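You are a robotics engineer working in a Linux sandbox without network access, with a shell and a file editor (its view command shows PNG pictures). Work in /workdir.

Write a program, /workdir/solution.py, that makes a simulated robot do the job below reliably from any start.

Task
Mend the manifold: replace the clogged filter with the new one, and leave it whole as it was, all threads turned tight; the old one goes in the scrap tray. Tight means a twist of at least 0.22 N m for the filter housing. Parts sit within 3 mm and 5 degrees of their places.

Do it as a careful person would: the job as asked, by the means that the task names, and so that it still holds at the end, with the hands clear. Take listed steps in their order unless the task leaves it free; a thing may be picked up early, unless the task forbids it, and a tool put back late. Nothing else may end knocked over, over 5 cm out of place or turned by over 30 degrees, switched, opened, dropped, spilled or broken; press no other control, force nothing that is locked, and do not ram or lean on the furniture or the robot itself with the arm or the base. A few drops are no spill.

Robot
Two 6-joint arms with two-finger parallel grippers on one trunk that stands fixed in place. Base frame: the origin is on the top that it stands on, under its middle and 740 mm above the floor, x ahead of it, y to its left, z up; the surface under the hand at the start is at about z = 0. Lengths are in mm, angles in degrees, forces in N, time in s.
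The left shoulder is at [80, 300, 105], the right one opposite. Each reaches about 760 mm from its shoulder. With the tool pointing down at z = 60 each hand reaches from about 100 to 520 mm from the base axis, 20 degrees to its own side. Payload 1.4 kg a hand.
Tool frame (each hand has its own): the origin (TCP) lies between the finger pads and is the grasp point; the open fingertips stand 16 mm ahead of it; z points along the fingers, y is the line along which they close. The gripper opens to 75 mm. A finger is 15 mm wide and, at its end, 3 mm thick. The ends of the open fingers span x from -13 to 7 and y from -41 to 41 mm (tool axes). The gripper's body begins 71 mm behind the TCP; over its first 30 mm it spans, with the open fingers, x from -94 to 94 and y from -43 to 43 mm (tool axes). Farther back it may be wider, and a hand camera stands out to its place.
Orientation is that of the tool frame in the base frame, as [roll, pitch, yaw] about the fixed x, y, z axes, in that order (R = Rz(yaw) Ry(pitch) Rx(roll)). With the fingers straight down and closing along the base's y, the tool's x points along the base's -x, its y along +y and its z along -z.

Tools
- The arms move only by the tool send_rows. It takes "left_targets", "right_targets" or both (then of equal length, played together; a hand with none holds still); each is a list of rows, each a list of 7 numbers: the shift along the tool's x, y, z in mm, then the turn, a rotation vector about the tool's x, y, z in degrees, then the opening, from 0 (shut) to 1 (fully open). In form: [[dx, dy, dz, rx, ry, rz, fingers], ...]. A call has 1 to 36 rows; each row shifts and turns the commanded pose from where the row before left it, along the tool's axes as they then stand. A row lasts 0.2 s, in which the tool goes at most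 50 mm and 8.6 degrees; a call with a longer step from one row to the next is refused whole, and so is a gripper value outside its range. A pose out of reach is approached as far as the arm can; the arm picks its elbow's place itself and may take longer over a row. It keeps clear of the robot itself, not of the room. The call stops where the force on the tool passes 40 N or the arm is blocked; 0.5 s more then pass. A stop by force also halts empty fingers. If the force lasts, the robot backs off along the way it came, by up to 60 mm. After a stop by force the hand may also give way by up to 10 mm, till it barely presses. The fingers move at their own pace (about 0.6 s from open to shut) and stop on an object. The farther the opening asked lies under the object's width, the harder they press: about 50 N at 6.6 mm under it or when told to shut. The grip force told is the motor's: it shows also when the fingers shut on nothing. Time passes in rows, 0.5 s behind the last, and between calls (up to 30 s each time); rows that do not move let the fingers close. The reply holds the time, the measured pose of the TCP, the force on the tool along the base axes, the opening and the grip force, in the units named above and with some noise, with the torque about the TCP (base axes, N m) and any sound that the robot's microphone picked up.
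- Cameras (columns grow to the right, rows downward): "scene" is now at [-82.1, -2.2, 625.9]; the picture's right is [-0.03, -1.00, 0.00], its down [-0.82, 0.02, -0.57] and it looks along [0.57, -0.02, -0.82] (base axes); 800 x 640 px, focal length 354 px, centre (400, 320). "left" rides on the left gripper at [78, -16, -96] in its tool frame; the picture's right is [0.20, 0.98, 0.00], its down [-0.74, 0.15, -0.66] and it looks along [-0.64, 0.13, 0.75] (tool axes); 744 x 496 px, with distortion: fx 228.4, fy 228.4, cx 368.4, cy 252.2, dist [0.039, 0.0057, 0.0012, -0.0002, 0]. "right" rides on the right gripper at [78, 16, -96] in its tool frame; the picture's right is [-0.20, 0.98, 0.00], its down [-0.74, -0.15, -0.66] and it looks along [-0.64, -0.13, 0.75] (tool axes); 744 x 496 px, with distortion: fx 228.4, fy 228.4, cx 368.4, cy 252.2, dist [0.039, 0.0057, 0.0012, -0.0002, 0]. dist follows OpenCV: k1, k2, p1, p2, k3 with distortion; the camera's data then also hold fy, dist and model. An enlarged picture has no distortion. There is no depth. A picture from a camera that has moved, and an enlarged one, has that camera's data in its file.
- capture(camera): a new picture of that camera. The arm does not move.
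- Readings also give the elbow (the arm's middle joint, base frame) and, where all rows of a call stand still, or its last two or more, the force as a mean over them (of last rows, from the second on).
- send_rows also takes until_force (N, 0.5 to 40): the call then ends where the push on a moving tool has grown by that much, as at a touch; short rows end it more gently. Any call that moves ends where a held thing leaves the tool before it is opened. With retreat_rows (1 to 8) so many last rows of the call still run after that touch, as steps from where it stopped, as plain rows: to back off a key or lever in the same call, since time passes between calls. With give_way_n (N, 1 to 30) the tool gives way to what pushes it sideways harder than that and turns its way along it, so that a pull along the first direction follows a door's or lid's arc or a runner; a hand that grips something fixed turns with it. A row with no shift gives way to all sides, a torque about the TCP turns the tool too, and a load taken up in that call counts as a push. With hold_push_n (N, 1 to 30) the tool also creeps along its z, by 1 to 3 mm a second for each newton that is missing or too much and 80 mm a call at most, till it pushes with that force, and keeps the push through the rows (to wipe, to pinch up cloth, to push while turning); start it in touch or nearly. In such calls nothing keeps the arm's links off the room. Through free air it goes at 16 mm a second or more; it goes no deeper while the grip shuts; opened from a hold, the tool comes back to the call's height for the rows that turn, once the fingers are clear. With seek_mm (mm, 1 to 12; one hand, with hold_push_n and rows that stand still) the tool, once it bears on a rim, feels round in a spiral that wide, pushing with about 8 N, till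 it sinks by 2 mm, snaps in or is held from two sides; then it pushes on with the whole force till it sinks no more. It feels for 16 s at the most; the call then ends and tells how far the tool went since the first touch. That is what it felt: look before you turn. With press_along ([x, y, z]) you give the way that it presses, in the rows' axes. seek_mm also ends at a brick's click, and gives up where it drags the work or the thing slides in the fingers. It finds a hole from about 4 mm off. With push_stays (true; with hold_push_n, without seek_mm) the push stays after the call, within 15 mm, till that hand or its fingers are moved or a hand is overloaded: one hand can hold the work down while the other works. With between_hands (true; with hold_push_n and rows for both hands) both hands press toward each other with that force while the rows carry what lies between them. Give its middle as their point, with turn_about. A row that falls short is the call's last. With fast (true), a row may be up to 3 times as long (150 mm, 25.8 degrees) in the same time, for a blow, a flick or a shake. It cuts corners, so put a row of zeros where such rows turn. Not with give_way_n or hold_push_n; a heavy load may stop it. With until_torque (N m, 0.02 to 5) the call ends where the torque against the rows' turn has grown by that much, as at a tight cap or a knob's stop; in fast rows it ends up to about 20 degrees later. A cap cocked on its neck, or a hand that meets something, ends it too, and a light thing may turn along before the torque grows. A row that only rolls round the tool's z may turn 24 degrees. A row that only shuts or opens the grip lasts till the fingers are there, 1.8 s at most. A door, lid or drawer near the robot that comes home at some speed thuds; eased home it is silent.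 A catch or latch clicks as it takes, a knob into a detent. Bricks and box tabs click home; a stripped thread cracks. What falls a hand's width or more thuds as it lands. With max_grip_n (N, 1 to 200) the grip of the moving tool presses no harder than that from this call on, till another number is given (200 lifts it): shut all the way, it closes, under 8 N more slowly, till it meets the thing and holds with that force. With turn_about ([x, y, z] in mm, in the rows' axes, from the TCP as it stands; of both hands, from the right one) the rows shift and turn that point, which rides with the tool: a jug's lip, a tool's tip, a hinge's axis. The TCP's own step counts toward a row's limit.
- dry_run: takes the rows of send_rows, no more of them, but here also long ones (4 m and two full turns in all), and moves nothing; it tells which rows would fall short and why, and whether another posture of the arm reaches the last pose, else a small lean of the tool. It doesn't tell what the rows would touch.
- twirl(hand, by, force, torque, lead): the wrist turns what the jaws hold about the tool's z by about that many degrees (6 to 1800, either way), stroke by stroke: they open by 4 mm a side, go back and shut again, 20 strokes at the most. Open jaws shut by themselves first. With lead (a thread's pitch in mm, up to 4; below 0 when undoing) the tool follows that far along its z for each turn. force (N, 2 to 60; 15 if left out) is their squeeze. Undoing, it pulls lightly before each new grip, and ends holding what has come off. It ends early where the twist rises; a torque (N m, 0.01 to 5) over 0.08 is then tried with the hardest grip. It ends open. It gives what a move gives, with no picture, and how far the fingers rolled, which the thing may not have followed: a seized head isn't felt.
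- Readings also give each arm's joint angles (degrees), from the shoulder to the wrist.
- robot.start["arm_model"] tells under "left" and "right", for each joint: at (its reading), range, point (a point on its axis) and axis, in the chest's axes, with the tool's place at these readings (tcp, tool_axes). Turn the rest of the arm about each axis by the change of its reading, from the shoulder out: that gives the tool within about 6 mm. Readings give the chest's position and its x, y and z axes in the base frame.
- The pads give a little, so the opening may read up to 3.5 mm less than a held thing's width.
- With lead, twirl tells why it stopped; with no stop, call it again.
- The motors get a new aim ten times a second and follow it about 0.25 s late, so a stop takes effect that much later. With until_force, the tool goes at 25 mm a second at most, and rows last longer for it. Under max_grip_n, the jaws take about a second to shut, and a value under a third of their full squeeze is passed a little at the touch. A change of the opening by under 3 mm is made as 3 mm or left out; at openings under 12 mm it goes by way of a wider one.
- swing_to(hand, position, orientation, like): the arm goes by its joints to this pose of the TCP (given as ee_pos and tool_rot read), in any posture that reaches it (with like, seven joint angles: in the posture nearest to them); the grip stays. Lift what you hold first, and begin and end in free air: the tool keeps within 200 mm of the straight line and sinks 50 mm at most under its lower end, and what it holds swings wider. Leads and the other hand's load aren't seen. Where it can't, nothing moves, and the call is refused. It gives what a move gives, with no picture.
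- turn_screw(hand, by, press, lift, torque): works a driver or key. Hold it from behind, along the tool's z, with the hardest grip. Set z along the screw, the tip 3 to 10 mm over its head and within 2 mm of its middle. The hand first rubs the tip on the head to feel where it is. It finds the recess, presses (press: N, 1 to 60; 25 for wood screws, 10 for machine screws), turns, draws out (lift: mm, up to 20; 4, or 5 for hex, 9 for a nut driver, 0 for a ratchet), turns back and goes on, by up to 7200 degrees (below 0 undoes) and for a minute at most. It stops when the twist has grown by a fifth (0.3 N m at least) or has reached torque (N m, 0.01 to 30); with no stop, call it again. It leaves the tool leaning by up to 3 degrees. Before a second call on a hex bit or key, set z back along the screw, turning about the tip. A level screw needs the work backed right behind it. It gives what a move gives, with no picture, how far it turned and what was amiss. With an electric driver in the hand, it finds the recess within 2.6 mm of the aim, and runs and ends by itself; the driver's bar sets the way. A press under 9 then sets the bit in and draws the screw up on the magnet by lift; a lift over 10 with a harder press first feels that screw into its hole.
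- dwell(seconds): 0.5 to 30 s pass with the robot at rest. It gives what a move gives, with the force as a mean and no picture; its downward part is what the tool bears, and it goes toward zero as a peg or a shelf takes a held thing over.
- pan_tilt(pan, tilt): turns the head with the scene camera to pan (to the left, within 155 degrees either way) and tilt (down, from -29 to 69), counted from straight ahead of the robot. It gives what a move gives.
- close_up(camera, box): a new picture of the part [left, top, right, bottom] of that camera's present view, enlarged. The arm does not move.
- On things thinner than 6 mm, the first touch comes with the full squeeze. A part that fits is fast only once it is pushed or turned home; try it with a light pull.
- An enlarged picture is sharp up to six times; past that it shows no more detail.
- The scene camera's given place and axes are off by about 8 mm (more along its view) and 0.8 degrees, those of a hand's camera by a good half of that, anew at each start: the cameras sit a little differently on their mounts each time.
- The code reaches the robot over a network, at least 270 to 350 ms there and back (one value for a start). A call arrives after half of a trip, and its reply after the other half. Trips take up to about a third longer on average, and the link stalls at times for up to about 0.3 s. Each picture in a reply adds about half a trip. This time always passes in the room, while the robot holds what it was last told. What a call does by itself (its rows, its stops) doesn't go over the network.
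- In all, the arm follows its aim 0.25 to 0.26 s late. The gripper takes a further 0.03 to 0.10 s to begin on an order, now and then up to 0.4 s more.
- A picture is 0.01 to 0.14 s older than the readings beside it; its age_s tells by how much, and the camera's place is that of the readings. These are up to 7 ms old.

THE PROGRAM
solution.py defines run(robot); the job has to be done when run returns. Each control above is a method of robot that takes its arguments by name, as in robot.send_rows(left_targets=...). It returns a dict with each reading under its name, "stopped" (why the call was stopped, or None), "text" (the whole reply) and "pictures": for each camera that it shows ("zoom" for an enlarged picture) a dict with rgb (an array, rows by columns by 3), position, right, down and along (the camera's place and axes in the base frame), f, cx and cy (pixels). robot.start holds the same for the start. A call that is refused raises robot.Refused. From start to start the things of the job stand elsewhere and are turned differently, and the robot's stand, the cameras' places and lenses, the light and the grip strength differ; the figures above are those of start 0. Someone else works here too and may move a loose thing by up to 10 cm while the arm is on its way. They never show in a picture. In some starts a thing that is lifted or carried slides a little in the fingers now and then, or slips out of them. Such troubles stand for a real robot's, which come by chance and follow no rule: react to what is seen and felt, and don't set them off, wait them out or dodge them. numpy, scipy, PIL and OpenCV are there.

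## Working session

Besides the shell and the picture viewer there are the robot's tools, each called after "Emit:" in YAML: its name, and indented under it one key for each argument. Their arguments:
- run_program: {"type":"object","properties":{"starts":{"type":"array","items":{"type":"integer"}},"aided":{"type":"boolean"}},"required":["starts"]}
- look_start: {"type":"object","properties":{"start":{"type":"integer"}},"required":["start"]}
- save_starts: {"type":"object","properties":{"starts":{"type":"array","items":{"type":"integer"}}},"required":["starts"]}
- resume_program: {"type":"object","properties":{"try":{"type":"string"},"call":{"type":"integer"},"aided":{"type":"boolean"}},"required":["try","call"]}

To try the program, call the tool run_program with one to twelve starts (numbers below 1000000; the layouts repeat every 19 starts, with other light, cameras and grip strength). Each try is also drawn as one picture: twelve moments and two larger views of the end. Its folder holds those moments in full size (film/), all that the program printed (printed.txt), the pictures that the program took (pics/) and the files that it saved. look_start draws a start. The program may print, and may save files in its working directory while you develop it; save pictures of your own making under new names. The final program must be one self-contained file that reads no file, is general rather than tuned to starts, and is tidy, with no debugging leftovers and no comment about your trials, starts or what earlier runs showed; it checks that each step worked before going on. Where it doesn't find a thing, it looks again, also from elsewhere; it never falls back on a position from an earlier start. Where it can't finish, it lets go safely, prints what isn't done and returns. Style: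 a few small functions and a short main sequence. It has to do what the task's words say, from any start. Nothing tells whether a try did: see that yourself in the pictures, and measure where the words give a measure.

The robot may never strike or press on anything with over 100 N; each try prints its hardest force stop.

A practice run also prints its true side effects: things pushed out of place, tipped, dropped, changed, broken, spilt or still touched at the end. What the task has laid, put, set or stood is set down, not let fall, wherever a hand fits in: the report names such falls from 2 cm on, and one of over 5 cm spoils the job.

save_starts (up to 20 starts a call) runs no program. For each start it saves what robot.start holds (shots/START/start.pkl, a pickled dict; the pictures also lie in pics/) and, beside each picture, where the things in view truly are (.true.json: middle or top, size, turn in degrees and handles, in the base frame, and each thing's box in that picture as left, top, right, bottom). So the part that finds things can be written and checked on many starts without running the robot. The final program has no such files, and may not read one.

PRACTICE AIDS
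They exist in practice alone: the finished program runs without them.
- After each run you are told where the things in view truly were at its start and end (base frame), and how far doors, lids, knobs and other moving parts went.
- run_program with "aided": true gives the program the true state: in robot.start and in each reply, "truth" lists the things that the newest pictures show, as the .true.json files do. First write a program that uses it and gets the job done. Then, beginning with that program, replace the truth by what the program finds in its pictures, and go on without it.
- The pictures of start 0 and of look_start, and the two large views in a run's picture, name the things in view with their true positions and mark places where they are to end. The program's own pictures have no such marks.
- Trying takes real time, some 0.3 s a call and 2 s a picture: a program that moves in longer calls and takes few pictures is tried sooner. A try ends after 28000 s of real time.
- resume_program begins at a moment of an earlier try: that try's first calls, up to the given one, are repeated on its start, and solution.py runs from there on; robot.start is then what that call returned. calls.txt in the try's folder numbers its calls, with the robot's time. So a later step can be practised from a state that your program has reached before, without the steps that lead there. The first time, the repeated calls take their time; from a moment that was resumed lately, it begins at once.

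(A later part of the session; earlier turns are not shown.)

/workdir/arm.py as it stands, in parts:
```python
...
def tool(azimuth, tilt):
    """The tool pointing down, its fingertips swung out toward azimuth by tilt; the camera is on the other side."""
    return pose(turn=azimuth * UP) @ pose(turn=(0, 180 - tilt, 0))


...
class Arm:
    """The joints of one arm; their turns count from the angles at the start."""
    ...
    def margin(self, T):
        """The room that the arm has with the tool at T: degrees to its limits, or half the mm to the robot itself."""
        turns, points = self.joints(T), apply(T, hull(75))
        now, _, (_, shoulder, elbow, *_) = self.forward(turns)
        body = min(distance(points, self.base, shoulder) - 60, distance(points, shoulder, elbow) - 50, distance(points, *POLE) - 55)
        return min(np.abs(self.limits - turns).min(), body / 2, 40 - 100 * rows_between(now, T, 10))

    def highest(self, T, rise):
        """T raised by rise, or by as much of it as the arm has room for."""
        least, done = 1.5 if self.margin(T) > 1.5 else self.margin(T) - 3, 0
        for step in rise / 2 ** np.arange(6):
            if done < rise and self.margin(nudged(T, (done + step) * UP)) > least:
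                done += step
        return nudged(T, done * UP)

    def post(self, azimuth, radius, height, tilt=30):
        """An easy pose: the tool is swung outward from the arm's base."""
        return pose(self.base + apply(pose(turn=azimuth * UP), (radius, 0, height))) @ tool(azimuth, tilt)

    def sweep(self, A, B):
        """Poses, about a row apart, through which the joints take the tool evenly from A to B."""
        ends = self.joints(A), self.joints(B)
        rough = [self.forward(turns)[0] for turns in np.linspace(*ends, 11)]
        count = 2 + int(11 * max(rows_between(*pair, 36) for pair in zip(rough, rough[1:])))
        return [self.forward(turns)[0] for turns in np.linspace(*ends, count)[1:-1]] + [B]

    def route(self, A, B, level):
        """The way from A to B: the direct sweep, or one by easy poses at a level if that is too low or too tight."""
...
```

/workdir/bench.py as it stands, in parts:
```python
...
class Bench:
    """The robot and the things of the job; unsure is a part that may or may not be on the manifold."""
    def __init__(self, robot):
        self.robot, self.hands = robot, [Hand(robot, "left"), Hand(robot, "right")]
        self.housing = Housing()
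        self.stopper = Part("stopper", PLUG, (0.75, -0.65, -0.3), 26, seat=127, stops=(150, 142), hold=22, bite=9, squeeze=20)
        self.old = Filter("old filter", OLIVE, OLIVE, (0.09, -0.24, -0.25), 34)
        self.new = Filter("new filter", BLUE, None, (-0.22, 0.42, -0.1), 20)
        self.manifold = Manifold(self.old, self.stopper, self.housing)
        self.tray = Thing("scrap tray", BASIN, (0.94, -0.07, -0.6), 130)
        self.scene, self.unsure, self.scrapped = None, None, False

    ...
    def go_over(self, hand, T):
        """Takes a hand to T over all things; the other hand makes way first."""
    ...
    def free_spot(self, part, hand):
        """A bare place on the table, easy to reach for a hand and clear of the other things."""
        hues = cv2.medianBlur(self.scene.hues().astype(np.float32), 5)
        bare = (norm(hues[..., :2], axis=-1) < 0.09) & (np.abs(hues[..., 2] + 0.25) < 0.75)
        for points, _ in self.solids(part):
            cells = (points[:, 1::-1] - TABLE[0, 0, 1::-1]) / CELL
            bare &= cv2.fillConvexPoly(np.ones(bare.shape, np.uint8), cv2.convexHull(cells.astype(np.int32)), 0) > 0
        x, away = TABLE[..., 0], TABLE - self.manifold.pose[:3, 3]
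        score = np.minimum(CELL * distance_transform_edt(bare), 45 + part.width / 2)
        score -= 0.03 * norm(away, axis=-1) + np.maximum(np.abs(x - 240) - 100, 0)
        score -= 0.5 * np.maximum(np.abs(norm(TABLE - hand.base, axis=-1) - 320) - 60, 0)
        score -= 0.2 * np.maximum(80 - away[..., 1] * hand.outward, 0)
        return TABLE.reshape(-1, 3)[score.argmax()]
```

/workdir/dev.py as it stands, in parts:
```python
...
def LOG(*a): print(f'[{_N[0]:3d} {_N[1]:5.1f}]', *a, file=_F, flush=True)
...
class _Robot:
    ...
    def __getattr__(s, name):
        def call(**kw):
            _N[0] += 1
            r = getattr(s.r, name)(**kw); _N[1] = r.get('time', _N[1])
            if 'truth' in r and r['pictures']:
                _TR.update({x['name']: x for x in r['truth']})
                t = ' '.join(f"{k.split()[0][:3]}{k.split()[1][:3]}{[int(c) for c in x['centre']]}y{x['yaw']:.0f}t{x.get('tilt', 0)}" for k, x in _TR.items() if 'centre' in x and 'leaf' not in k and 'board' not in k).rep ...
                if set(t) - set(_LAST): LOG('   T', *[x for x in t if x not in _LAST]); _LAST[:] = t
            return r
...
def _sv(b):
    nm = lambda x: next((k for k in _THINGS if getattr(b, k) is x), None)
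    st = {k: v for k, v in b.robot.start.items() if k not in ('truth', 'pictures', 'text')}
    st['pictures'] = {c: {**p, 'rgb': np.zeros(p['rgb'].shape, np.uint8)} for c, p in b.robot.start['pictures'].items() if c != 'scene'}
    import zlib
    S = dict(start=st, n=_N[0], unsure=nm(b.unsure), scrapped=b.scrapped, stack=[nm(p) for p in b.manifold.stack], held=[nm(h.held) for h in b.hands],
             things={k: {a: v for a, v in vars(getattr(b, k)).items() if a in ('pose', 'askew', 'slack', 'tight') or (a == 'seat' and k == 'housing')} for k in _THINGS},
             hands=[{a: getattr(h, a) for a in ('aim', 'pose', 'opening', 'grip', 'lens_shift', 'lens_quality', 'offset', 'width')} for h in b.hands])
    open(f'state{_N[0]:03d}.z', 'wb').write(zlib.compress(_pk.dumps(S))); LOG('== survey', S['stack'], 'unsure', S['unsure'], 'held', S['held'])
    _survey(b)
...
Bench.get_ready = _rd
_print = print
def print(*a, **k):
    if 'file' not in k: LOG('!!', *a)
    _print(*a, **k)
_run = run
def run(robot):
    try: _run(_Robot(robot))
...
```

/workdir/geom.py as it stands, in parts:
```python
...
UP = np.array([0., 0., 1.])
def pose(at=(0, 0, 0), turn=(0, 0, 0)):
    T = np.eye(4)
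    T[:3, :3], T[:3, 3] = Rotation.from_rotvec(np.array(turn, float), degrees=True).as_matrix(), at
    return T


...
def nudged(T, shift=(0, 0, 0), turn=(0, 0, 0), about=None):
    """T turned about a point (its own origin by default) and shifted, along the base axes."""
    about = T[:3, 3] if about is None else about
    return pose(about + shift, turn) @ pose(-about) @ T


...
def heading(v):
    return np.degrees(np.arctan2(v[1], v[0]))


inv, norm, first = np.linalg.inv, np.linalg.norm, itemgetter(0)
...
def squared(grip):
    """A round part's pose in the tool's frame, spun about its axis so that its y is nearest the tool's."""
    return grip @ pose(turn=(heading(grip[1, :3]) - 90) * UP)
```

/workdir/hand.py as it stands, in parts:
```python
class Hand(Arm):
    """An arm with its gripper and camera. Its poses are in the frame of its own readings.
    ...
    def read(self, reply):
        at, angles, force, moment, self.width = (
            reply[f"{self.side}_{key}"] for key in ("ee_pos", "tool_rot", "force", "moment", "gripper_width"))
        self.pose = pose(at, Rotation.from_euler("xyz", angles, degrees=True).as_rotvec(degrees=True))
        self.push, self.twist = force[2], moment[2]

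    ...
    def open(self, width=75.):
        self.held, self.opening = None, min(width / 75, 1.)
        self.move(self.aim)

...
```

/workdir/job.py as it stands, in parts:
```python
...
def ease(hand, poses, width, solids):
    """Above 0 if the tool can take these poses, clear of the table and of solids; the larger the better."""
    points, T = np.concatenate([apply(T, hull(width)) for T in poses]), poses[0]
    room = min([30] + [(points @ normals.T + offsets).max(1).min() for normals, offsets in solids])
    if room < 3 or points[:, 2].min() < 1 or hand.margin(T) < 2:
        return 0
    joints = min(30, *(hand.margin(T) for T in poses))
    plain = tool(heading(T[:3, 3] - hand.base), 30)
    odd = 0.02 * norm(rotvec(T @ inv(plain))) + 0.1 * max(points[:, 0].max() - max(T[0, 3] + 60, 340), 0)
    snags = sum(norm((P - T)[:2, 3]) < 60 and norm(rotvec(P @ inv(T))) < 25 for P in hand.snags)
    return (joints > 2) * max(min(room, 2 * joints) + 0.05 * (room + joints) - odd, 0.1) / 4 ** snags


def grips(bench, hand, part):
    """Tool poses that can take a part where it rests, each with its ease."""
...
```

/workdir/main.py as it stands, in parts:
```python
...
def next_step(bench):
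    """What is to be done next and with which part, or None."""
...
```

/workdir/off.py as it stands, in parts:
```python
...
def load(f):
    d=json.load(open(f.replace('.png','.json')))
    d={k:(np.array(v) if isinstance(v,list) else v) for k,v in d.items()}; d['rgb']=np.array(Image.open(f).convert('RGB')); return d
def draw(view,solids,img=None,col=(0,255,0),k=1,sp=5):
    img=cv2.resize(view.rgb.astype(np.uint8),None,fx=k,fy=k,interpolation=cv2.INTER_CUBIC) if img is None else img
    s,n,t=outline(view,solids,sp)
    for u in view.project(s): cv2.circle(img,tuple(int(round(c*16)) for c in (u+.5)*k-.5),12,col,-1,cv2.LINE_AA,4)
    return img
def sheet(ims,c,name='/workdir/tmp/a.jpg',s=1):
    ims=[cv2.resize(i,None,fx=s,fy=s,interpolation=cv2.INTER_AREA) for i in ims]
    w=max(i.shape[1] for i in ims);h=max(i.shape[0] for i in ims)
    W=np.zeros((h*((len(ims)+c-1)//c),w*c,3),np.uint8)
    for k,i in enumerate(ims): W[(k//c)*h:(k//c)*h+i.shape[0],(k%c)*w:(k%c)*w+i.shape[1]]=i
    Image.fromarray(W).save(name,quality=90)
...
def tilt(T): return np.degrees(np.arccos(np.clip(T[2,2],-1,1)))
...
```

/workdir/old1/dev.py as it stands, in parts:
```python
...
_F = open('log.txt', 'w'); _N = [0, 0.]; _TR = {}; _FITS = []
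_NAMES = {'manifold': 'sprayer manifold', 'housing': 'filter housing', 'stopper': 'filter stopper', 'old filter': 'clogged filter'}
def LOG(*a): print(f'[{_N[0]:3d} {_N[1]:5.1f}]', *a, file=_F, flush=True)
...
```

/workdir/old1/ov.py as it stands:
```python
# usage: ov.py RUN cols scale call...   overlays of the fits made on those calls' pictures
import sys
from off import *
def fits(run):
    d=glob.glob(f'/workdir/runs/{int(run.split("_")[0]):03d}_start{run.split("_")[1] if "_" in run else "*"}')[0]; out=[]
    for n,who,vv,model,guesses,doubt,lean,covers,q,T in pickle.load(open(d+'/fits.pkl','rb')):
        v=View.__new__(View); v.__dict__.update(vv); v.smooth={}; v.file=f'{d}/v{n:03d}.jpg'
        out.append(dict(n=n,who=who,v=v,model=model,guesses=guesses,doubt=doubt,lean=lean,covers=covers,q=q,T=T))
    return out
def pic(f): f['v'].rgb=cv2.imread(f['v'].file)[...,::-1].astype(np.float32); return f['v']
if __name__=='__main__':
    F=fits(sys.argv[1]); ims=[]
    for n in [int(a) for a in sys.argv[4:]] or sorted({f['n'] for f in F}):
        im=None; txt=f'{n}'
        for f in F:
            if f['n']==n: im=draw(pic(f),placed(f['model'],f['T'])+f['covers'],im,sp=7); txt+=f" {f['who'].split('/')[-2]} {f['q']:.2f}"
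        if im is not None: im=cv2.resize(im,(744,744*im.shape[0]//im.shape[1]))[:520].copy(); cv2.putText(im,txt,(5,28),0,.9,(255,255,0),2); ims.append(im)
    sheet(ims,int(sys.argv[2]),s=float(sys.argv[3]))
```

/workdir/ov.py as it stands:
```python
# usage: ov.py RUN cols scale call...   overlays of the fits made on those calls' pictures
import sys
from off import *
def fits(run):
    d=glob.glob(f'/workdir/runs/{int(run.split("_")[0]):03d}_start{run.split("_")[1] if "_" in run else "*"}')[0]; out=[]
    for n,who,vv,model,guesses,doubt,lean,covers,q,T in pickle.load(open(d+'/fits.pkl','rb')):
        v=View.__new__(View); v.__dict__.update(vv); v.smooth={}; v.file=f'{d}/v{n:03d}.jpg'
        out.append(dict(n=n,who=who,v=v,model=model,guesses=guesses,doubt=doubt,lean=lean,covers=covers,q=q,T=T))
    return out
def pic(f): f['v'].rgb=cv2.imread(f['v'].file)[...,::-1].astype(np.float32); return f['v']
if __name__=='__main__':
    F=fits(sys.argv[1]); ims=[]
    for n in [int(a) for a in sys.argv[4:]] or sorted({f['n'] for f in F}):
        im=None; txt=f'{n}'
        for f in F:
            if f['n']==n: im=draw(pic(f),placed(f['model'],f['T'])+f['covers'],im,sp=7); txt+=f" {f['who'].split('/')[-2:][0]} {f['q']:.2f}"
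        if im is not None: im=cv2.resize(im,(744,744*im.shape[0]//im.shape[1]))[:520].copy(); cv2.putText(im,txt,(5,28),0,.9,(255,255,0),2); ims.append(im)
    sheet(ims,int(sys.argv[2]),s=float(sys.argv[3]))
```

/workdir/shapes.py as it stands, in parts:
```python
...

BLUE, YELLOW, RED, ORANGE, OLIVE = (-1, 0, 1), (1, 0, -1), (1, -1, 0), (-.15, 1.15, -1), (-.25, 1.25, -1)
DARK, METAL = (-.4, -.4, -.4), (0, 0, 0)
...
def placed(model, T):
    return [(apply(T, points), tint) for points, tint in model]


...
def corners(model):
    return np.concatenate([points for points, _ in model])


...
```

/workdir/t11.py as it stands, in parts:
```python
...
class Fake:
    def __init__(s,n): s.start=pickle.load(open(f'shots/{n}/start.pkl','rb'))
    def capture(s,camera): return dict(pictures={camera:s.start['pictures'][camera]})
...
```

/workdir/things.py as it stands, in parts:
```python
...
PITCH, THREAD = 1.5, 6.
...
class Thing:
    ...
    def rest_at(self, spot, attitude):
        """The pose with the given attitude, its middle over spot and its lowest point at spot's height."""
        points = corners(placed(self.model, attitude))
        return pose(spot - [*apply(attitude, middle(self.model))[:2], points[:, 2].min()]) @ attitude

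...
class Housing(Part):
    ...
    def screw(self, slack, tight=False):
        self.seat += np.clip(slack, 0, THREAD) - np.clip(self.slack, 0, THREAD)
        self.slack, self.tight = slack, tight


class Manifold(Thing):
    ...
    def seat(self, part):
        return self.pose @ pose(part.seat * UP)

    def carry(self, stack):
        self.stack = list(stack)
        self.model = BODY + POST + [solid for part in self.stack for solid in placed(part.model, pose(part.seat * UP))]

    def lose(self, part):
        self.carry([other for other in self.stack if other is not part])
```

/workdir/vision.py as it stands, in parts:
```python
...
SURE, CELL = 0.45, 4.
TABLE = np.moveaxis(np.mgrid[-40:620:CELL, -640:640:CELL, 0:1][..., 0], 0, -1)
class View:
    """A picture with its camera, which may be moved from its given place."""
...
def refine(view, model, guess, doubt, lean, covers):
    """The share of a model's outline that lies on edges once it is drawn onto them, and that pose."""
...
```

```bash
cd /workdir && python3 - <<'E'
import pickle
R=pickle.load(open('tmp/q.pkl','rb'))
for r in R:
    if (r[4]>.44 and r[5]<.52) or (r[4]<=.44 and r[5]>.43): print(r[:4],'%.2f %.2f'%r[4:])
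E
```

```text
('23_13', 199, 'mani', 'close_in') 0.46 0.50
('23_13', 230, 'old', 'survey') 0.45 0.46
('23_0', 88, 'hou', 'see_held') 0.44 0.54
('23_0', 93, 'mani', 'survey') 0.39 0.45
('23_0', 160, 'new', 'survey') 0.48 0.51
('24_0', 123, 'hou', 'survey') 0.47 0.47
('24_0', 124, 'hou', 'survey') 0.46 0.49
('24_0', 327, 'hou', 'survey') 0.38 0.43
('24_0', 343, 'hou', 'survey') 0.42 0.44
('24_0', 490, 'mani', 'sight') 0.38 0.44
('24_0', 643, 'sto', 'survey') 0.57 0.50
('24_0', 661, 'hou', 'survey') 0.41 0.43
('24_0', 929, 'sto', 'survey') 0.60 0.50
('24_0', 1066, 'sto', 'survey') 0.59 0.52
('24_0', 1206, 'sto', 'survey') 0.53 0.47
('24_0', 1446, 'sto', 'survey') 0.57 0.52
('24_7', 186, 'old', 'see_held') 0.39 0.46
('24_7', 332, 'mani', 'sight') 0.42 0.50
('24_7', 334, 'mani', 'check_seat') 0.42 0.50
('24_7', 341, 'new', 'survey') 0.93 0.13
('24_8', 229, 'mani', 'sight') 0.57 0.30
('24_8', 236, 'mani', 'sight') 0.53 0.15
('24_8', 243, 'mani', 'sight') 0.48 0.14
('24_14', 127, 'hou', 'survey') 0.34 0.48
('24_14', 443, 'sto', 'survey') 0.49 0.47
('24_14', 444, 'sto', 'survey') 0.52 0.46
('24_14', 469, 'old', 'see_held') 0.39 0.51
('24_14', 481, 'sto', 'survey') 0.52 0.45
('24_14', 482, 'sto', 'survey') 0.51 0.45
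('24_14', 492, 'old', 'see_held') 0.44 0.52
('24_14', 510, 'old', 'survey') 0.51 0.51
('24_14', 519, 'sto', 'survey') 0.53 0.44
('24_14', 581, 'old', 'survey') 0.50 0.52
```

```bash
cd /workdir && cat > ov2.py <<'E'
# ov2.py cols scale RUN:call ...
from ov import *
ims=[]; C={}
for a in sys.argv[3:]:
    run,n=a.split(':'); n=int(n); F=C.setdefault(run,fits(run)); im=None; txt=a
    fs=[f for f in F if f['n']==n]
    for f in fs:
        im=draw(pic(f),placed(f['model'],f['T'])+f['covers'],im,sp=9); txt+=f" {f['q']:.2f}"
    im=cv2.resize(im,(744,744*im.shape[0]//im.shape[1]))[:595].copy(); cv2.putText(im,txt,(5,38),0,1.3,(255,255,0),3); ims.append(im)
sheet(ims,int(sys.argv[1]),s=float(sys.argv[2]))
E
python3 ov2.py 4 0.5 24_0:123 24_0:343 24_0:490 24_0:643 24_0:1206 24_7:186 24_7:332 24_7:341 24_14:127 24_14:443 24_14:469 24_14:510
```

```text
(no output)
```

View /workdir/tmp/a.jpg

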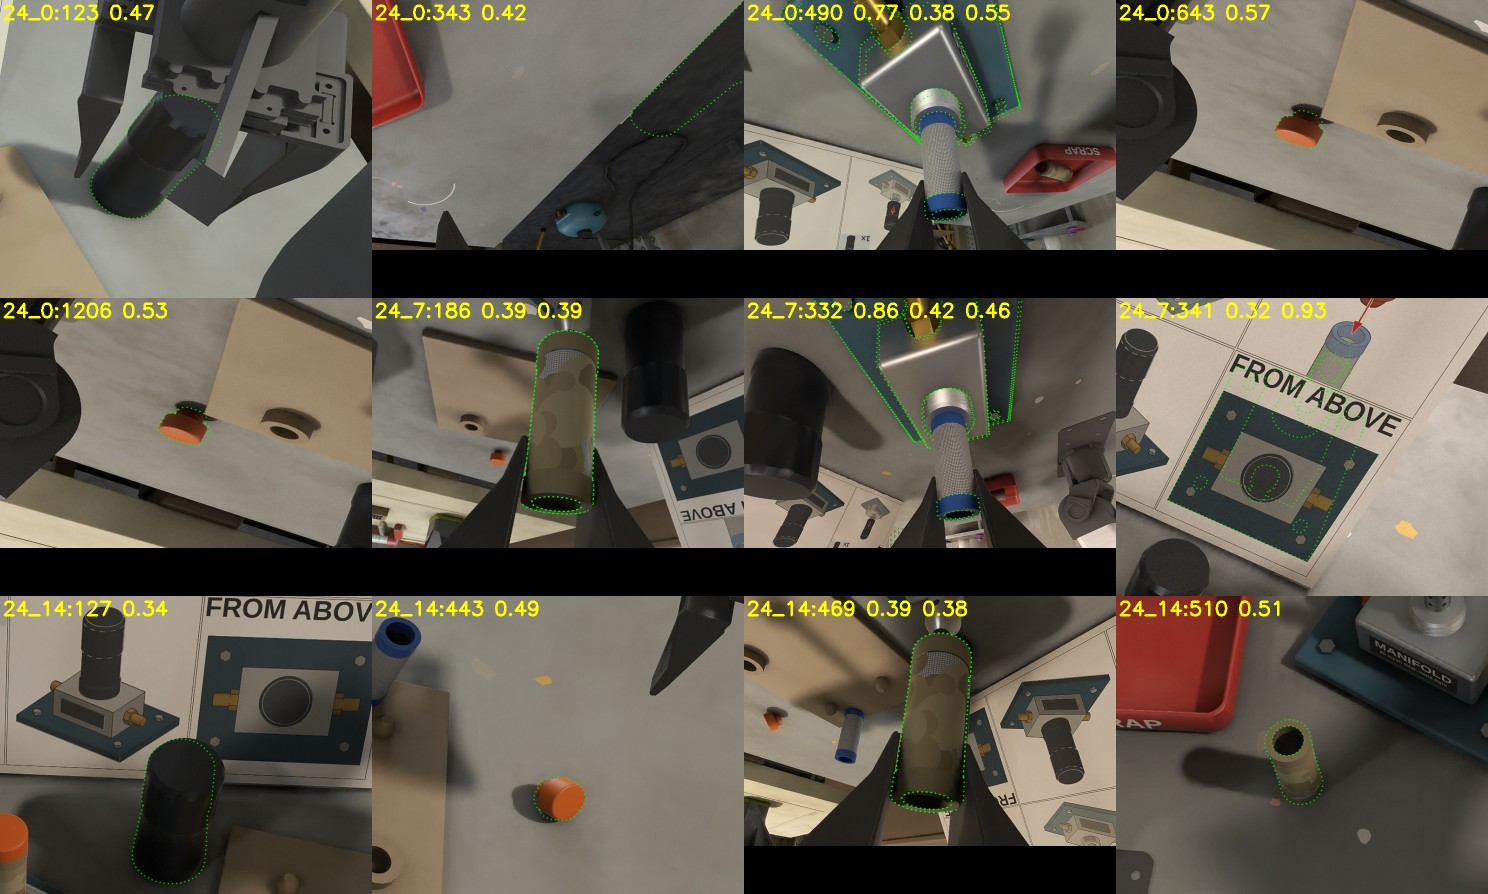

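```bash
cd /workdir && cat > t17.py <<'E'
from ov import *
R=[]
T_=[RED,ORANGE,(.5,.1,-.6),(.2,.8,-1)]
for run in '23_13 24_0 24_7 24_8 24_14 24_17'.split():
    F=fits(run); seen=set()
    for f in F:
        m=f['model']
        if len(m)!=2 or m[0][1]==DARK or f['q']<.3: continue
        who=f['who'].split('/')[-2:][0]
        key=(who,tuple((f['T'][:3,3]/10).round()),round(f['q']*10))
        if key in seen: continue
        seen.add(key); v=pic(f)
        q=[refine(v,[(p,t) for p,_ in m],f['T'],3,f['lean'],f['covers'])[0] for t in T_]
        if f['q']<.7: print(run,f['n'],who,np.round([f['q'],*q],2), f['T'][:3,3].round())
        v.rgb=None; v.smooth={}
E
python3 t17.py
```

```text
24_0 578 survey [0.38 0.   0.   0.   0.  ] [276. -90. 128.]
24_0 583 survey [0.35 0.37 0.23 0.36 0.37] [363. 159.  39.]
24_0 584 survey [0.36 0.37 0.26 0.37 0.37] [301. 126.  26.]
24_0 590 survey [0.41 0.42 0.07 0.41 0.38] [317. 270.  28.]
24_0 598 survey [0.67 0.85 0.72 0.84 0.8 ] [ 148. -438.  -13.]
24_0 636 survey [0.42 0.43 0.07 0.4  0.37] [320. 281.  18.]
24_0 643 survey [0.57 0.6  0.5  0.58 0.58] [ 147. -422.   -6.]
24_0 644 survey [0.61 0.72 0.55 0.64 0.63] [ 148. -428.   -9.]
24_0 718 survey [0.31 0.3  0.29 0.3  0.3 ] [ 218. -449.   19.]
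24_0 730 survey [0.43 0.44 0.3  0.36 0.36] [307. 125. -16.]
24_0 767 survey [0.32 0.33 0.19 0.32 0.27] [354. 145.  29.]
24_0 782 survey [0.53 0.6  0.48 0.57 0.56] [ 148. -420.   -6.]
24_0 784 survey [0.32 0.37 0.07 0.34 0.25] [309. 279.  24.]
24_0 786 survey [0.33 0.37 0.28 0.35 0.34] [259. 146.  60.]
24_0 873 survey [0.43 0.45 0.28 0.38 0.36] [305. 124. -14.]
24_0 878 survey [0.39 0.39 0.07 0.37 0.3 ] [320. 283.  10.]
24_0 880 survey [0.32 0.37 0.22 0.35 0.33] [262. 145.  55.]
24_0 914 survey [0.3  0.33 0.05 0.3  0.23] [282. 116.  29.]
24_0 915 survey [0.38 0.39 0.2  0.36 0.35] [362. 161.  39.]
24_0 925 survey [0.42 0.43 0.28 0.42 0.32] [306. 125. -15.]
24_0 930 survey [0.69 0.84 0.57 0.8  0.81] [ 147. -435.  -12.]
24_0 1069 survey [0.34 0.34 0.08 0.32 0.26] [301. 284.  29.]
24_0 1199 survey [0.33 0.36 0.09 0.31 0.29] [320. 281.  18.]
24_0 1206 survey [0.53 0.59 0.47 0.57 0.56] [ 147. -415.   -4.]
24_0 1351 survey [0.34 0.32 0.07 0.31 0.26] [304. 285.  25.]
24_0 1443 survey [0.32 0.37 0.05 0.31 0.19] [226. 224.  -1.]
24_0 1448 survey [0.33 0.32 0.06 0.31 0.27] [306. 286.  24.]
24_0 1492 survey [0.3  0.34 0.1  0.31 0.26] [270. 161.  25.]
24_0 1595 survey [0.34 0.38 0.29 0.37 0.37] [255. 150.  63.]
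24_0 1721 survey [0.32 0.35 0.21 0.33 0.28] [282. 112.  26.]
24_0 1733 survey [0.43 0.36 0.29 0.35 0.36] [290. 120.  10.]
24_0 1740 survey [0.31 0.36 0.21 0.33 0.31] [251. 152.  42.]
24_0 1779 survey [0.41 0.44 0.06 0.42 0.38] [315. 268.  32.]
24_0 1783 survey [0.3  0.33 0.1  0.31 0.27] [272. 162.  22.]
24_0 1789 survey [0.35 0.37 0.09 0.35 0.26] [312. 280.  20.]
24_14 443 survey [0.49 0.49 0.47 0.49 0.5 ] [ 237. -367.   -7.]
24_14 444 survey [0.52 0.56 0.46 0.52 0.52] [ 226. -366.    9.]
24_14 448 survey [0.31 0.25 0.23 0.28 0.26] [461. -83.  11.]
24_14 449 survey [0.3  0.27 0.24 0.22 0.27] [ 469. -256.   16.]
24_14 481 survey [0.52 0.55 0.45 0.52 0.51] [ 225. -364.   12.]
24_14 554 survey [0.51 0.54 0.44 0.51 0.49] [ 225. -365.   11.]
```

```bash
cd /workdir && sed -i 's/(-.15, 1.15, -1)/(.2, .8, -1)/' shapes.py && python3 - <<'E'
s=open('dev.py').read()
s=s.replace("""    if 'file' not in k: LOG('!!', *a)
""","""    if 'file' not in k:
        LOG('!!', *a); _MIS.append(a)
        if len(_MIS) > _MAXMIS or _MIS.count(a) > 2: _print(*a, **k); raise RuntimeError('dev abort')
""").replace("_print = print","_print = print; _MIS = []; _MAXMIS = 5")
s=s.replace("'offset', 'width')","'offset', 'width', 'snags')")
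open('dev.py','w').write(s)
E
cat > t18.py <<'E'
# offline planning chain with true poses
from off import *
import sys,time
exec(open('main.py').read())
class R: pass
def fmt(h,G): return f'{G[:3,3].round()} az{heading(G[:3,2])-heading(G[:3,3]-h.base):.0f} t{180-tilt(G):.0f} m{h.margin(G):.0f}'.replace('. ',' ').replace('  ',' ')
def travel(s,T,level):
    start,end=(s.highest(P,level-P[2,3]) for P in (s.aim,T))
    line=s.route(start,end,level); hub=len(line)!=len(s.sweep(start,end))
    m=min(s.margin(P) for P in line); low=min(P[2,3] for P in [start]+line)-level
    if hub or m<1.5 or low<-20: print(f'      travel {s.side[0]} hub={hub} margin {m:.0f} low {low:.0f} level {level:.0f} rows {len(line)}')
    s.aim=s.pose=T
Hand.travel=travel
def take(b,h,part,G):
    over=corners(placed(part.model,part.pose))[:,2].max()+48-G[2,3]
    b.go_over(h,h.highest(G,over)); mounted=part in b.manifold.stack
    print('   take',part.name,h.side[0],fmt(h,G), 'short %.0f'%(G[2,3]+over-h.aim[2,3]))
    h.grip=squared(inv(G)@part.pose); h.held=part; b.manifold.lose(part); h.aim=h.pose=nudged(G,(part.stops[0]-part.seat if mounted else 35)*UP)
def set_down(b,h,T,into=None):
    G=T@inv(h.grip); b.go_over(h,h.highest(G,80 if into else 50)); print('   down',h.held.name,T[:3,3].round(),'lean %.0f'%tilt(T),fmt(h,G))
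    h.held.pose=T; b.scrapped|=bool(into); h.held=None; h.aim=h.pose=nudged(G,45*UP)
def sight(b,h,M,d): return M,None
def insert(b,h,M,spin):
    h.aim=h.pose=M@pose(h.held.seat*UP)@spin@inv(h.grip); print('   on  ',h.held.name,fmt(h,h.aim)); return M
def check_seat(b,h,part,M): b.manifold.carry(b.manifold.stack+[part])
Hand.open=lambda s,w=75: setattr(s,'held',None)
for n in map(int,sys.argv[1:]):
    t0=time.time()
    r=R(); r.start=pickle.load(open(f'shots/{n}/start.pkl','rb')); b=Bench(r); b.scene=View(r.start['pictures']['scene'])
    t=json.load(open(glob.glob(f'shots/{n}/pics/*scene*.true.json')[0])); t={x['name']:x for x in (t if isinstance(t,list) else t['things'])}
    P=lambda k:pose((*t[k]['centre'][:2],0),t[k]['yaw']*UP)
    b.manifold.pose=P('sprayer manifold')@pose(turn=(0,0,0)); b.tray.pose=P('scrap tray'); c=np.array(t['new filter']['centre'],float)
    if c[2]>20: b.new.pose=pose(c-35*UP)
    else: b.new.pose=b.new.rest_at(c*[1,1,0],pose(turn=(t['new filter']['yaw']+90)*UP)@pose(turn=(0,90,0)))
    print('layout',n,b.manifold.pose[:2,3])
    for h in b.hands: h.aim=h.pose=h.home
    for _ in range(10):
        for h in b.hands: b.go_over(h,h.home)
        step,part=next_step(b)
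        if part is b.housing: part.screw(THREAD)
        if step is tighten:
            part.pose=b.manifold.seat(part); sc,h,G=max((w for h in b.hands for w in grips(b,h,part)),key=first); print('   tighten',h.side[0],fmt(h,G),round(sc)); break
        step(b,part)
    print('   time %.0f'%(time.time()-t0))
E
python3 -c "
import json,glob
t=json.load(open(glob.glob('shots/8/pics/*scene*.true.json')[0])); print(t)" | cut -c1-1500; python3 t18.py 5 8
```

```text
{'time_s': 0.0, 'things': [{'name': 'sprayer manifold', 'centre': [188.0, -11.0, 61.0], 'size': [160.0, 120.0, 121.0], 'yaw': -114.0, 'tilt': 0, 'foot_top_z': [0.0, 121.0], 'box': [397, 322, 488, 403]}, {'name': 'new filter', 'centre': [425.0, -247.0, 13.0], 'size': [27.0, 27.0, 70.0], 'yaw': -94.0, 'tilt': 90, 'foot_top_z': [-3.0, 29.0], 'box': [545, 276, 558, 305]}, {'name': 'filter housing', 'centre': [188.0, -11.0, 104.0], 'size': [50.0, 48.0, 104.0], 'yaw': -114.0, 'tilt': 0, 'foot_top_z': [52.0, 156.0], 'box': [433, 316, 465, 362]}, {'name': 'scrap tray inside', 'top': [374.0, 225.0, 4.0], 'size': [140.0, 110.0], 'yaw': -68.0}, {'name': 'scrap tray', 'centre': [374.0, 225.0, 15.0], 'size': [150.0, 120.0, 30.0], 'yaw': -68.0, 'tilt': 0, 'foot_top_z': [0.0, 30.0], 'box': [331, 251, 394, 300]}, {'name': 'sprayer parts board', 'centre': [279.0, -285.0, 12.0], 'size': [190.0, 200.0, 23.0], 'yaw': -93.0, 'tilt': 0, 'foot_top_z': [0.0, 23.0], 'box': [522, 302, 617, 397]}, {'name': 'sprayer leaflet', 'centre': [587.0, 4.0, 133.0], 'size': [420.0, 193.0, 265.0], 'yaw': -93.0, 'tilt': 0, 'foot_top_z': [0.0, 265.0], 'box': [378, 115, 579, 273]}]}
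layout 5 [154. -64.]
   take housing r [153 -66 129.] az2 t30 m18 short 0
   down housing [ 288. -172.    0.] lean 0 [ 286 -172  71.] az-38 t30 m11
   take stopper l [153 -58 156.] az-5 t30 m33 short 0
      travel l hub=True margin 2 low -26 level 200 rows 30
   down stopper [320. 292.   0.] lean 0 [319 298 29.] az-80 t30 m15
   take old filter l [153 -60 125.] az-5 t30 m32 short 0
      travel l hub=True margin 2 low -38 level 215 rows 27
   down old filter [285. 162.  16.] lean 60 [245 133 49.] az78 t30 m14
   take new filter r [ 292 -302  68.] az70 t30 m14 short 0
      travel r hub=True margin 4 low -28 level 215 rows 24
   on   new filter [153 -68 125.] az4 t30 m17
   take stopper l [319 298 29.] az-80 t30 m15 short 0
      travel l hub=True margin 3 low -26 level 200 rows 30
   on   stopper [153 -58 156.] az-5 t30 m33
   take housing l [ 287 -170  71.] az-6 t30 m32 short 0
      travel l hub=True margin 5 low -65 level 254 rows 8
   on   housing [153 -62 129.] az4 t30 m24
   tighten r [153 -66 129.] az2 t30 m18 30
   time 8
layout 8 [188. -11.]
   take housing r [188 -13 129.] az14 t30 m29 short 0
   down housing [ 296. -120.    0.] lean 0 [ 294 -120  71.] az-29 t30 m15
   take stopper l [186 -5 156.] az-2 t30 m37 short 0
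   down stopper [248. 112.   0.] lean 0 [242 110 29.] az62 t30 m10
   take old filter l [187 -7 125.] az-2 t30 m31 short 0
   down old filter [393. 249.  16.] lean 60 [362 210 49.] az69 t30 m22
   take new filter r [ 442 -248  19.] az-12 t30 m25 short 0
   down new filter [ 277. -491.   14.] lean 90 [ 299 -445  19.] az95 t30 m12
   take new filter r [ 303 -438  20.] az-86 t15 m20 short 0
      travel r hub=True margin 3 low -45 level 215 rows 53
   on   new filter [192 -16 125.] az59 t75 m13
      travel r hub=True margin 2 low -60 level 188 rows 39
   take stopper r [242 113 29.] az-76 t30 m26 short 0
      travel r hub=True margin 4 low -72 level 200 rows 19
   on   stopper [185 -17 156.] az-2 t30 m32
   take housing l [ 296 -118  71.] az-29 t30 m40 short 0
      travel l hub=True margin 4 low -46 level 254 rows 12
   on   housing [187 -9 129.] az4 t30 m32
   tighten r [188 -13 129.] az14 t30 m29 32
   time 9
```

```bash
cd /workdir && cat > tmp/m.py <<'E'
from off import *
a=Arm(pickle.load(open('shots/5/start.pkl','rb')),'right')
for z in (20,70,130,200,240,260):
    print(z,[ (r,round(a.margin(a.post(30,r,z)))) for r in (220,250,280,310,340,380,420,480,540,600)])
for az in (0,20,40,60,80):
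    print(az,[ (r,round(a.highest(a.post(30,r,30)@inv(tool(30,30))@tool(30+az,30),300)[2,3])) for r in (250,310,380,480,540)])
E
PYTHONPATH=. python3 tmp/m.py
```

```text
Traceback (most recent call last):
  File "/workdir/tmp/m.py", line 1, in <module>
    from off import *
  File "/workdir/off.py", line 4, in <module>
    if os.path.exists(f'/workdir/{f}.py'): exec(open(f'/workdir/{f}.py').read())
                                           ~~~~^^^^^^^^^^^^^^^^^^^^^^^^^^^^^^^^^
  File "<string>", line 5, in <module>
ModuleNotFoundError: No module named 'cv2'
```

```bash
cd /workdir && echo $PYTHONPATH; cp tmp/m.py tm.py && python3 tm.py
```

```text
20 [(220, -686), (250, -315), (280, 1), (310, 7), (340, 14), (380, 23), (420, 33), (480, 39), (540, 40), (600, 12)]
70 [(220, 0), (250, 5), (280, 10), (310, 15), (340, 21), (380, 31), (420, 40), (480, 40), (540, 31), (600, -91)]
130 [(220, 14), (250, 18), (280, 22), (310, 28), (340, 33), (380, 33), (420, 40), (480, 36), (540, 23), (600, -324)]
200 [(220, 21), (250, 24), (280, 26), (310, 27), (340, 28), (380, 27), (420, 25), (480, 17), (540, -219), (600, -595)]
240 [(220, 13), (250, 15), (280, 17), (310, 18), (340, 18), (380, 17), (420, 14), (480, 0), (540, -346), (600, -773)]
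260 [(220, 9), (250, 11), (280, 12), (310, 13), (340, 13), (380, 11), (420, 7), (480, -120), (540, -411), (600, -868)]
0 [(250, 321), (310, 292), (380, 283), (480, 227), (540, 161)]
20 [(250, 302), (310, 292), (380, 274), (480, 218), (540, 152)]
40 [(250, 255), (310, 264), (380, 255), (480, 189), (540, 124)]
60 [(250, 218), (310, 227), (380, 208), (480, 152), (540, 77)]
80 [(250, 171), (310, 171), (380, 152), (480, 86), (540, 30)]
```

```bash
cd /workdir && sed -i 's/axis=-1) - 320) - 60, 0)/axis=-1) - 380) - 50, 0)/; s/score -= 0.5 \* np.maximum(np.abs(norm(TABLE/score -= 0.3 * np.maximum(np.abs(norm(TABLE/' bench.py && sed -i 's/odd = 0.02 \*/odd = 0.06 */; s/min(room, 2 \* joints)/min(room, 3 * joints)/' job.py && (python3 t18.py 0 1 2 3 4 5 6 7 8 9 > tmp/o1.txt & python3 t18.py 10 11 12 13 14 15 16 17 18 > tmp/o2.txt; wait); cat tmp/o1.txt tmp/o2.txt | grep -v -E "time|take (housing|stopper|old filter) . \[.* 1[0-9][0-9]\.\].* m[23]" | sed -E 's/ short 0//; s/lean 0 \[[^]]*\]//; s/ +/ /g; s/\. / /g; s/\.\]/]/g' | awk '/^layout/{printf "\n%s",$0;next}{printf " |%s",$0}' | sed -E 's/travel (.) hub=True margin/H/g; s/ level [0-9]+ rows [0-9]+//g; s/ t30//g; s/filter //g' | cut -c1-700
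```

```text
layout 0 [260 -93] | down housing [ 248 -572 0] az-1 m19 | down stopper [ 324 -612 0] az-63 m33 | H 2 low -49 | down old [301 213 16] lean 60 [270 174 49] az83 m16 | take new r [ 283 -228 68] az-58 m11 | on new [257 -96 125] az2 m22 | take stopper r [ 326 -606 29] az-61 m34 | on stopper [256 -98 156] az2 m29 | take housing r [ 247 -570 71] az-5 m19 | on housing [259 -94 129] az2 m23 | tighten r [259 -94 129] az4 m23 32
layout 1 [285 37] | down housing [340 476 0] az-0 m19 | down stopper [340 180 0] az24 m8 | H 2 low -65 | down old [266 290 16] lean 60 [254 337 49] az-87 m10 | take new l [ 285 -182 68] az5 m39 | travel l hub=False margin 11 low -38 | on new [282 40 125] az1 m32 | take stopper l [334 180 29] az24 m8 | on stopper [281 42 156] az1 m36 | take housing l [338 475 71] az-2 m19 | on housing [284 38 129] az1 m34 | tighten l [284 38 129] az-1 m34 32
layout 2 [337 93] | down housing [320 508 0] az1 m20 | down stopper [260 568 0] az-14 m13 | H 2 low -59 | down old [309 359 16] lean 60 [311 310 49] az90 m22 | take new r [ 287 -262 68] az-60 m11 | on new [335 89 125] az1 m38 | take stopper l [255 571 29] az-84 m26 | H 4 low -42 | on stopper [332 97 156] az-3 m38 | take housing l [319 507 71] az1 m20 | on housing [336 94 129] az-3 m34 | tighten l [336 94 129] az-3 m34 32
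layout 3 [326 -27] | down housing [340 128 0] az-0 m19 | down stopper [196 0 0] az2 m11 | H 2 low -54 | down old [285 293 16] lean 60 [267 247 49] az82 m10 | take new r [ 332 -240 68] az18 m10 | on new [323 -30 125] az2 m32 | take stopper l [194 6 29] az-4 m11 | on stopper [322 -22 156] az3 m32 | take housing r [339 127 71] az-7 m40 | H 4 low -46 | on housing [325 -28 129] az2 m31 | tighten l [325 -26 129] az1 m33 32
layout 4 [270 34] | down housing [164 616 0] az8 m20 | down stopper [340 500 0] az-4 m14 | H 2 low -67 | down old [249 213 16] lean 60 [257 262 49] az-89 m11 | take new r [ 233 -288 68] az-74 m6 | H 3 low -63 | on new [268 30 125] az-2 m40 | take stopper l [335 496 29] az5 m14 | on stopper [266 39 156] az4 m38 | take housing l [163 614 71] az-2 m20 short 5 | H 14 low -62 | on housing [269 35 129] az4 m32 | tighten l [269 35 129] az2 m32 32
layout 5 [154 -64] | take housing r [153 -66 129] az2 m18 | down housing [ 340 -144 0] az3 m17 | down stopper [260 -4 0] az25 m21 | H 2 low -51 | down old [282 165 16] lean 60 [246 131 49] az86 m20 | take new r [ 291 -302 68] az60 m11 | on new [153 -68 125] az4 m17 | take stopper l [255 -1 29] az27 m21 | on stopper [153 -58 156] az-5 m33 | take housing l [ 339 -142 71] az-2 m40 | H 5 low -65 | on housing [153 -62 129] az4 m24 | tighten r [153 -66 129] az2 m18 32
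layout 6 [315 9] | down housing [224 588 0] az4 m19 | down stopper [ 340 -472 0] az-0 m11 | H 2 low -49 | down old [377 213 16] lean 60 [379 262 49] az-85 m27 | take new r [ 295 -260 68] az60 m12 | on new [312 6 125] az-2 m40 | take stopper r [ 335 -469 29] az2 m11 | on stopper [311 4 156] az-2 m37 | take housing l [223 586 71] az-0 m19 | on housing [314 10 129] az1 m37 | tighten l [314 10 129] az-1 m37 32
layout 7 [187 30] | down housing [340 68 0] az-0 m26 | down stopper [296 -44 0] az25 m17 | H 2 low -70 | down old [238 389 16] lean 60 [246 340 49] az88 m9 | take new l [ 266 -143 68] az-5 m34 | on new [185 34 125] az1 m24 | take stopper r [294 -50 29] az23 m17 | on stopper [185 24 156] az3 m38 | take housing r [339 67 71] az-3 m40 | on housing [186 28 129] az3 m36 | tighten l [186 32 129] az-5 m25 32
layout 8 [188 -11] | down housing [ 332 -108 0] az-3 m20 | down stopper [312 80 0] az1 m12 | H 2 low -49 | down old [385 253 16] lean 60 [367 207 49] az85 m28 | take new r [ 442 -248 19] az-12 m25 | H 2 low -44 | down new [ 329 -509 14] lean 90 [ 345 -460 19] az101 m7 | take new r [ 347 -453 20] az-80 t15 m31 | H 4 low -45 | on new [192 -16 125] az59 t75 m13 | take stopper l [308 85 29] az-9 m12 | on stopper [185 -5 156] az4 m37 | take housing l [ 331 -106 71] az-4 m38 | travel l hub=False margin 7 low -37 | on housing [187 -9 129] az4 m32 | tighten r [188 -13 129] az14 m29 31
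layout 9 [256 39] | take housing r [255 38 129] az-0 m40 | down housing [140 -24 0] az-2 m11 | down stopper [336 -64 0] az40 m24 | H 2 low -57 | down old [330 325 16] lean 60 [325 276 49] az89 m25 | take new r [ 388 -230 68] az-2 m20 | on new [254 35 125] az-4 m40 | take stopper r [337 -70 29] az60 m31 | on stopper [253 33 156] az4 m30 | take housing l [140 -22 71] az-4 m20 | on housing [255 40 129] az-3 m30 | tighten r [255 38 129] az-0 m40 32
layout 10 [315 23] | down housing [140 620 0] az-4 m19 | down stopper [340 416 0] az-39 m11 | H 2 low -54 | down old [356 287 16] lean 60 [344 240 49] az88 m27 | take new r [ 337 -255 68] az-19 m11 | on new [312 20 125] az-4 m40 | take stopper l [334 418 29] az-43 m12 | on stopper [311 28 156] az-1 m38 | take housing l [140 618 71] az4 m19 | on housing [314 24 129] az-1 m39 | tighten l [314 24 129] az-3 m39 32
layout 11 [243 -4] | down housing [340 452 0] az3 m17 | down stopper [220 592 0] az3 m12 | H 2 low -43 | down old [341 230 16] lean 60 [317 188 49] az84 m24 | take new r [ 309 -311 68] az-48 m11 | on new [241 -8 125] az-2 m33 | take stopper l [217 587 29] az-1 m12 | on stopper [240 1 156] az3 m37 | take housing l [338 451 71] az1 m17 | on housing [242 -3 129] az3 m36 | tighten l [242 -2 129] az-1 m36 32
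layout 12 [244 -9] | down housing [324 120 0] az2 m17 | down stopper [340 44 0] az-38 m28 | H 2 low -54 | down old [341 231 16] lean 60 [343 280 49] az-88 m27 | take new r [ 431 -218 59] az-3 m29 | on new [242 -13 125] az-2 m32 | take stopper r [340 38 29] az40 m38 | on stopper [241 -14 156] az-2 m38 | take housing l [322 121 71] az4 m17 | on housing [243 -8 129] az3 m37 | tighten l [243 -8 129] az-1 m37 32
layout 13 [327 -41] | down housing [ 340 -476 0] az0 m19 | down stopper [ 204 -600 0] az0 m12 | take old l [324 -38 125] az2 m40 | H 2 low -57 | down old [347 285 16] lean 60 [335 238 49] az89 m26 | take new r [ 358 -259 68] az2 m13 | on new [324 -44 125] az4 m36 | take stopper r [ 201 -595 29] az4 m12 | on stopper [323 -46 156] az4 m36 | take housing r [ 338 -475 71] az2 m19 | on housing [326 -42 129] az4 m35 | tighten r [326 -42 129] az-4 m35 32
layout 14 [249 37] | down housing [340 -60 0] az-1 m28 | down stopper [ 340 -452 0] az-20 m10 | H 2 low -73 | down old [228 214 16] lean 60 [236 263 49] az-88 m7 | take new r [ 320 -244 68] az-32 m10 | on new [247 33 125] az3 m32 | take stopper r [ 334 -451 29] az19 m10 | on stopper [246 31 156] az3 m33 | take housing r [339 -61 71] az-1 m28 | on housing [248 35 129] az3 m31 | tighten r [248 36 129] az-1 m32 32
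layout 15 [194 -83] | take housing r [193 -84 129] az2 m18 | down housing [ 340 -152 0] az-4 m16 | down stopper [300 36 0] az8 m17 | H 2 low -57 | down old [346 237 16] lean 60 [328 191 49] az90 m26 | take new r [ 309 -325 68] az-44 m10 | on new [192 -87 125] az-2 m17 | take stopper l [295 40 29] az8 m17 | on stopper [192 -77 156] az-1 m37 | take housing l [ 339 -150 71] az-2 m39 | H 2 low -74 | on housing [193 -81 129] az-1 m39 | tighten r [193 -84 129] az2 m18 32
layout 16 [273 22] | down housing [324 500 0] az3 m19 | down stopper [164 616 0] az0 m12 | H 2 low -67 | down old [259 258 16] lean 60 [235 216 49] az86 m9 | take new r [ 389 -218 19] az-6 m13 | H 2 low -56 | down new [ 361 -140 14] lean 90 [ 324 -104 19] az99 m8 | H 4 low -54 | travel r hub=False margin 2 low -28 | take new r [ 323 -104 20] az99 t15 m18 | H 2 low -52 | down new [330 -82 14] lean 90 [ 339 -134 20] az-111 t15 m6 | travel r hub=False margin 4 low -32 | take new r [ 340 -140 20] az70 t15 m29 | H 4 low -34 | on new [276 16 125] az60 t75 m13 | take stopper l [162 610 29] az-2 m12 | on stopper [270 27 156] az-4 m37 | take housing l [323 499 71] az3 m19 | on housing [272 23 129] az
layout 17 [277 -17] | down housing [148 16 0] az-2 m19 | down stopper [ 340 -392 0] az43 m10 | H 2 low -73 | down old [251 217 16] lean 60 [202 207 49] az-62 m11 | travel r hub=False margin 2 low -30 | take new r [ 342 -198 68] az0 m13 | on new [275 -21 125] az4 m35 | take stopper r [ 337 -387 29] az-43 m10 | on stopper [274 -22 156] az4 m38 | take housing r [147 14 71] az-4 m19 | on housing [276 -18 129] az4 m36 | tighten r [276 -18 129] az-3 m36 32
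layout 18 [211 31] | down housing [336 168 0] az2 m14 | down stopper [212 596 0] az1 m12 | H 2 low -62 | down old [270 281 16] lean 60 [258 328 49] az-84 m9 | take new l [ 249 -214 68] az-0 m38 | H 11 low -60 | on new [209 35 125] az-3 m25 | take stopper l [209 591 29] az-3 m12 | on stopper [208 37 156] az-3 m32 | travel r hub=False margin 2 low -36 | take housing r [335 167 71] az-9 m31 | H 4 low -93 | on housing [210 29 129] az-1 m37 | tighten l [210 32 129] az1 m26 32
```

```bash
cd /workdir && python3 - <<'E'
s=open('bench.py').read()
a=s.index("        x, away = TABLE[..., 0]"); b=s.index("        return TABLE.reshape")
s=s[:a]+'''        score = np.minimum(CELL * distance_transform_edt(bare), 45 + part.width / 2)
        for measure, best, slack, weight in ((TABLE[..., 0], 255, 85, 1), (TABLE[..., 1], 0, 440, 0.3),
                                             (norm(TABLE - hand.base, axis=-1), 380, 50, 0.15),
                                             (norm(TABLE - self.manifold.pose[:3, 3], axis=-1), 0, 0, 0.01)):
            score -= weight * np.maximum(np.abs(measure - best) - slack, 0)
'''+s[b:]
open('bench.py','w').write(s)
E
cat > sum18.sh <<'E'
cat tmp/o1.txt tmp/o2.txt | grep -E "^layout|down (hou|sto|new)|take new|Error|Stuck|low -[6-9]" | sed -E 's/ short 0//; s/lean 0 \[[^]]*\]//; s/ +/ /g; s/\. / /g; s/\.\]/]/g' | awk '/^layout/{printf "\n%s",$0;next}{printf " |%s",$0}' | sed -E 's/travel (.) hub=True margin/H/g; s/ level [0-9]+ rows [0-9]+//g; s/ t30//g; s/filter //g; s/down //g; s/ 0\]/]/g' | cut -c1-400
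E
(python3 t18.py 0 1 2 3 4 5 6 7 8 9 > tmp/o1.txt 2>&1 & python3 t18.py 10 11 12 13 14 15 16 17 18 > tmp/o2.txt 2>&1; wait); bash sum18.sh
```

```text
layout 0 [260 -93] | housing [172 36] az0 m24 | stopper [316 44] az75 m30 | take new r [ 283 -228 68] az-58 m11 | H 4 low -60
layout 1 [285 37] | housing [172 -76] az1 m29 | stopper [ 248 -116] az42 m39 | H 2 low -65 | take new l [ 286 -182 68] az-15 m39
layout 2 [337 93] | housing [212 0] az-1 m20 | H 2 low -68 | stopper [324 -52] az78 m26 | take new r [ 287 -262 68] az-60 m11
layout 3 [326 -27] | housing [192 -44] az-3 m28 | stopper [336 116] az34 m16 | take new r [ 332 -240 68] az18 m10
layout 4 [270 34] | housing [ 184 -112] az1 m32 | stopper [ 268 -112] az64 m35 | H 2 low -67 | take new r [ 233 -288 68] az-74 m6 | H 3 low -63
layout 5 [154 -64] | housing [340 -84] az2 m24 | stopper [260 -4] az25 m21 | take new r [ 291 -302 68] az60 m11
layout 6 [315 9] | housing [ 204 -100] az-2 m38 | stopper [232 92] az-27 m28 | take new r [ 295 -260 68] az60 m12
layout 7 [187 30] | housing [308 -24] az-19 m32 | stopper [332 56] az20 m39 | H 2 low -70 | take new l [ 265 -143 68] az5 m34
layout 8 [188 -11] | housing [ 332 -112] az-3 m19 | stopper [336 24] az-3 m25 | take new r [ 442 -248 19] az-12 m25 | H 2 low -86 | new [216 126 14] lean 90 [263 105 19] az-87 m18 | H 4 low -85 | H 2 low -88 | take new r [270 102 20] az94 t15 m17
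layout 9 [256 39] | housing [ 340 -428] az1 m15 | stopper [172 160] az-13 m21 | take new r [ 388 -230 68] az-2 m20
layout 10 [315 23] | housing [216 -96] az-4 m40 | stopper [168 -32] az16 m16 | take new r [ 337 -255 68] az-19 m11
layout 11 [243 -4] | housing [ 172 -152] az-4 m32 | stopper [340 440] az-27 m10 | take new r [ 309 -311 68] az-48 m11
layout 12 [244 -9] | housing [324 120] az2 m17 | stopper [ 172 -148] az20 m15 | take new r [ 431 -218 59] az-3 m29
layout 13 [327 -41] | housing [240 84] az-1 m40 | stopper [180 8] az3 m11 | take new r [ 358 -259 68] az2 m13
layout 14 [249 37] | housing [ 340 -440] az3 m16 | stopper [340 -60] az-1 m20 | H 2 low -73 | take new r [ 320 -244 68] az-32 m10
layout 15 [194 -83] | housing [192 80] az-15 m20 | stopper [300 36] az-25 m19 | take new r [ 309 -325 68] az-44 m10
layout 16 [273 22] | housing [ 172 -124] az-5 m35 | stopper [340 440] az-27 m10 | H 2 low -67 | take new r [ 389 -218 19] az-6 m13 | new [ 361 -140 14] lean 90 [ 324 -104 19] az99 m8 | take new r [ 323 -104 20] az99 t15 m18 | new [330 -82 14] lean 90 [ 339 -134 20] az-111 t15 m6 | take new r [ 340 -140 20] az70 t15 m29
layout 17 [277 -17] | housing [168 80] az-2 m27 | stopper [168 4] az2 m10 | H 2 low -73 | take new r [ 342 -198 68] az0 m13
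layout 18 [211 31] | housing [340 -80] az-26 m40 | stopper [340 164] az26 m10 | H 2 low -65 | take new l [ 249 -214 68] az-0 m38 | H 11 low -60
```

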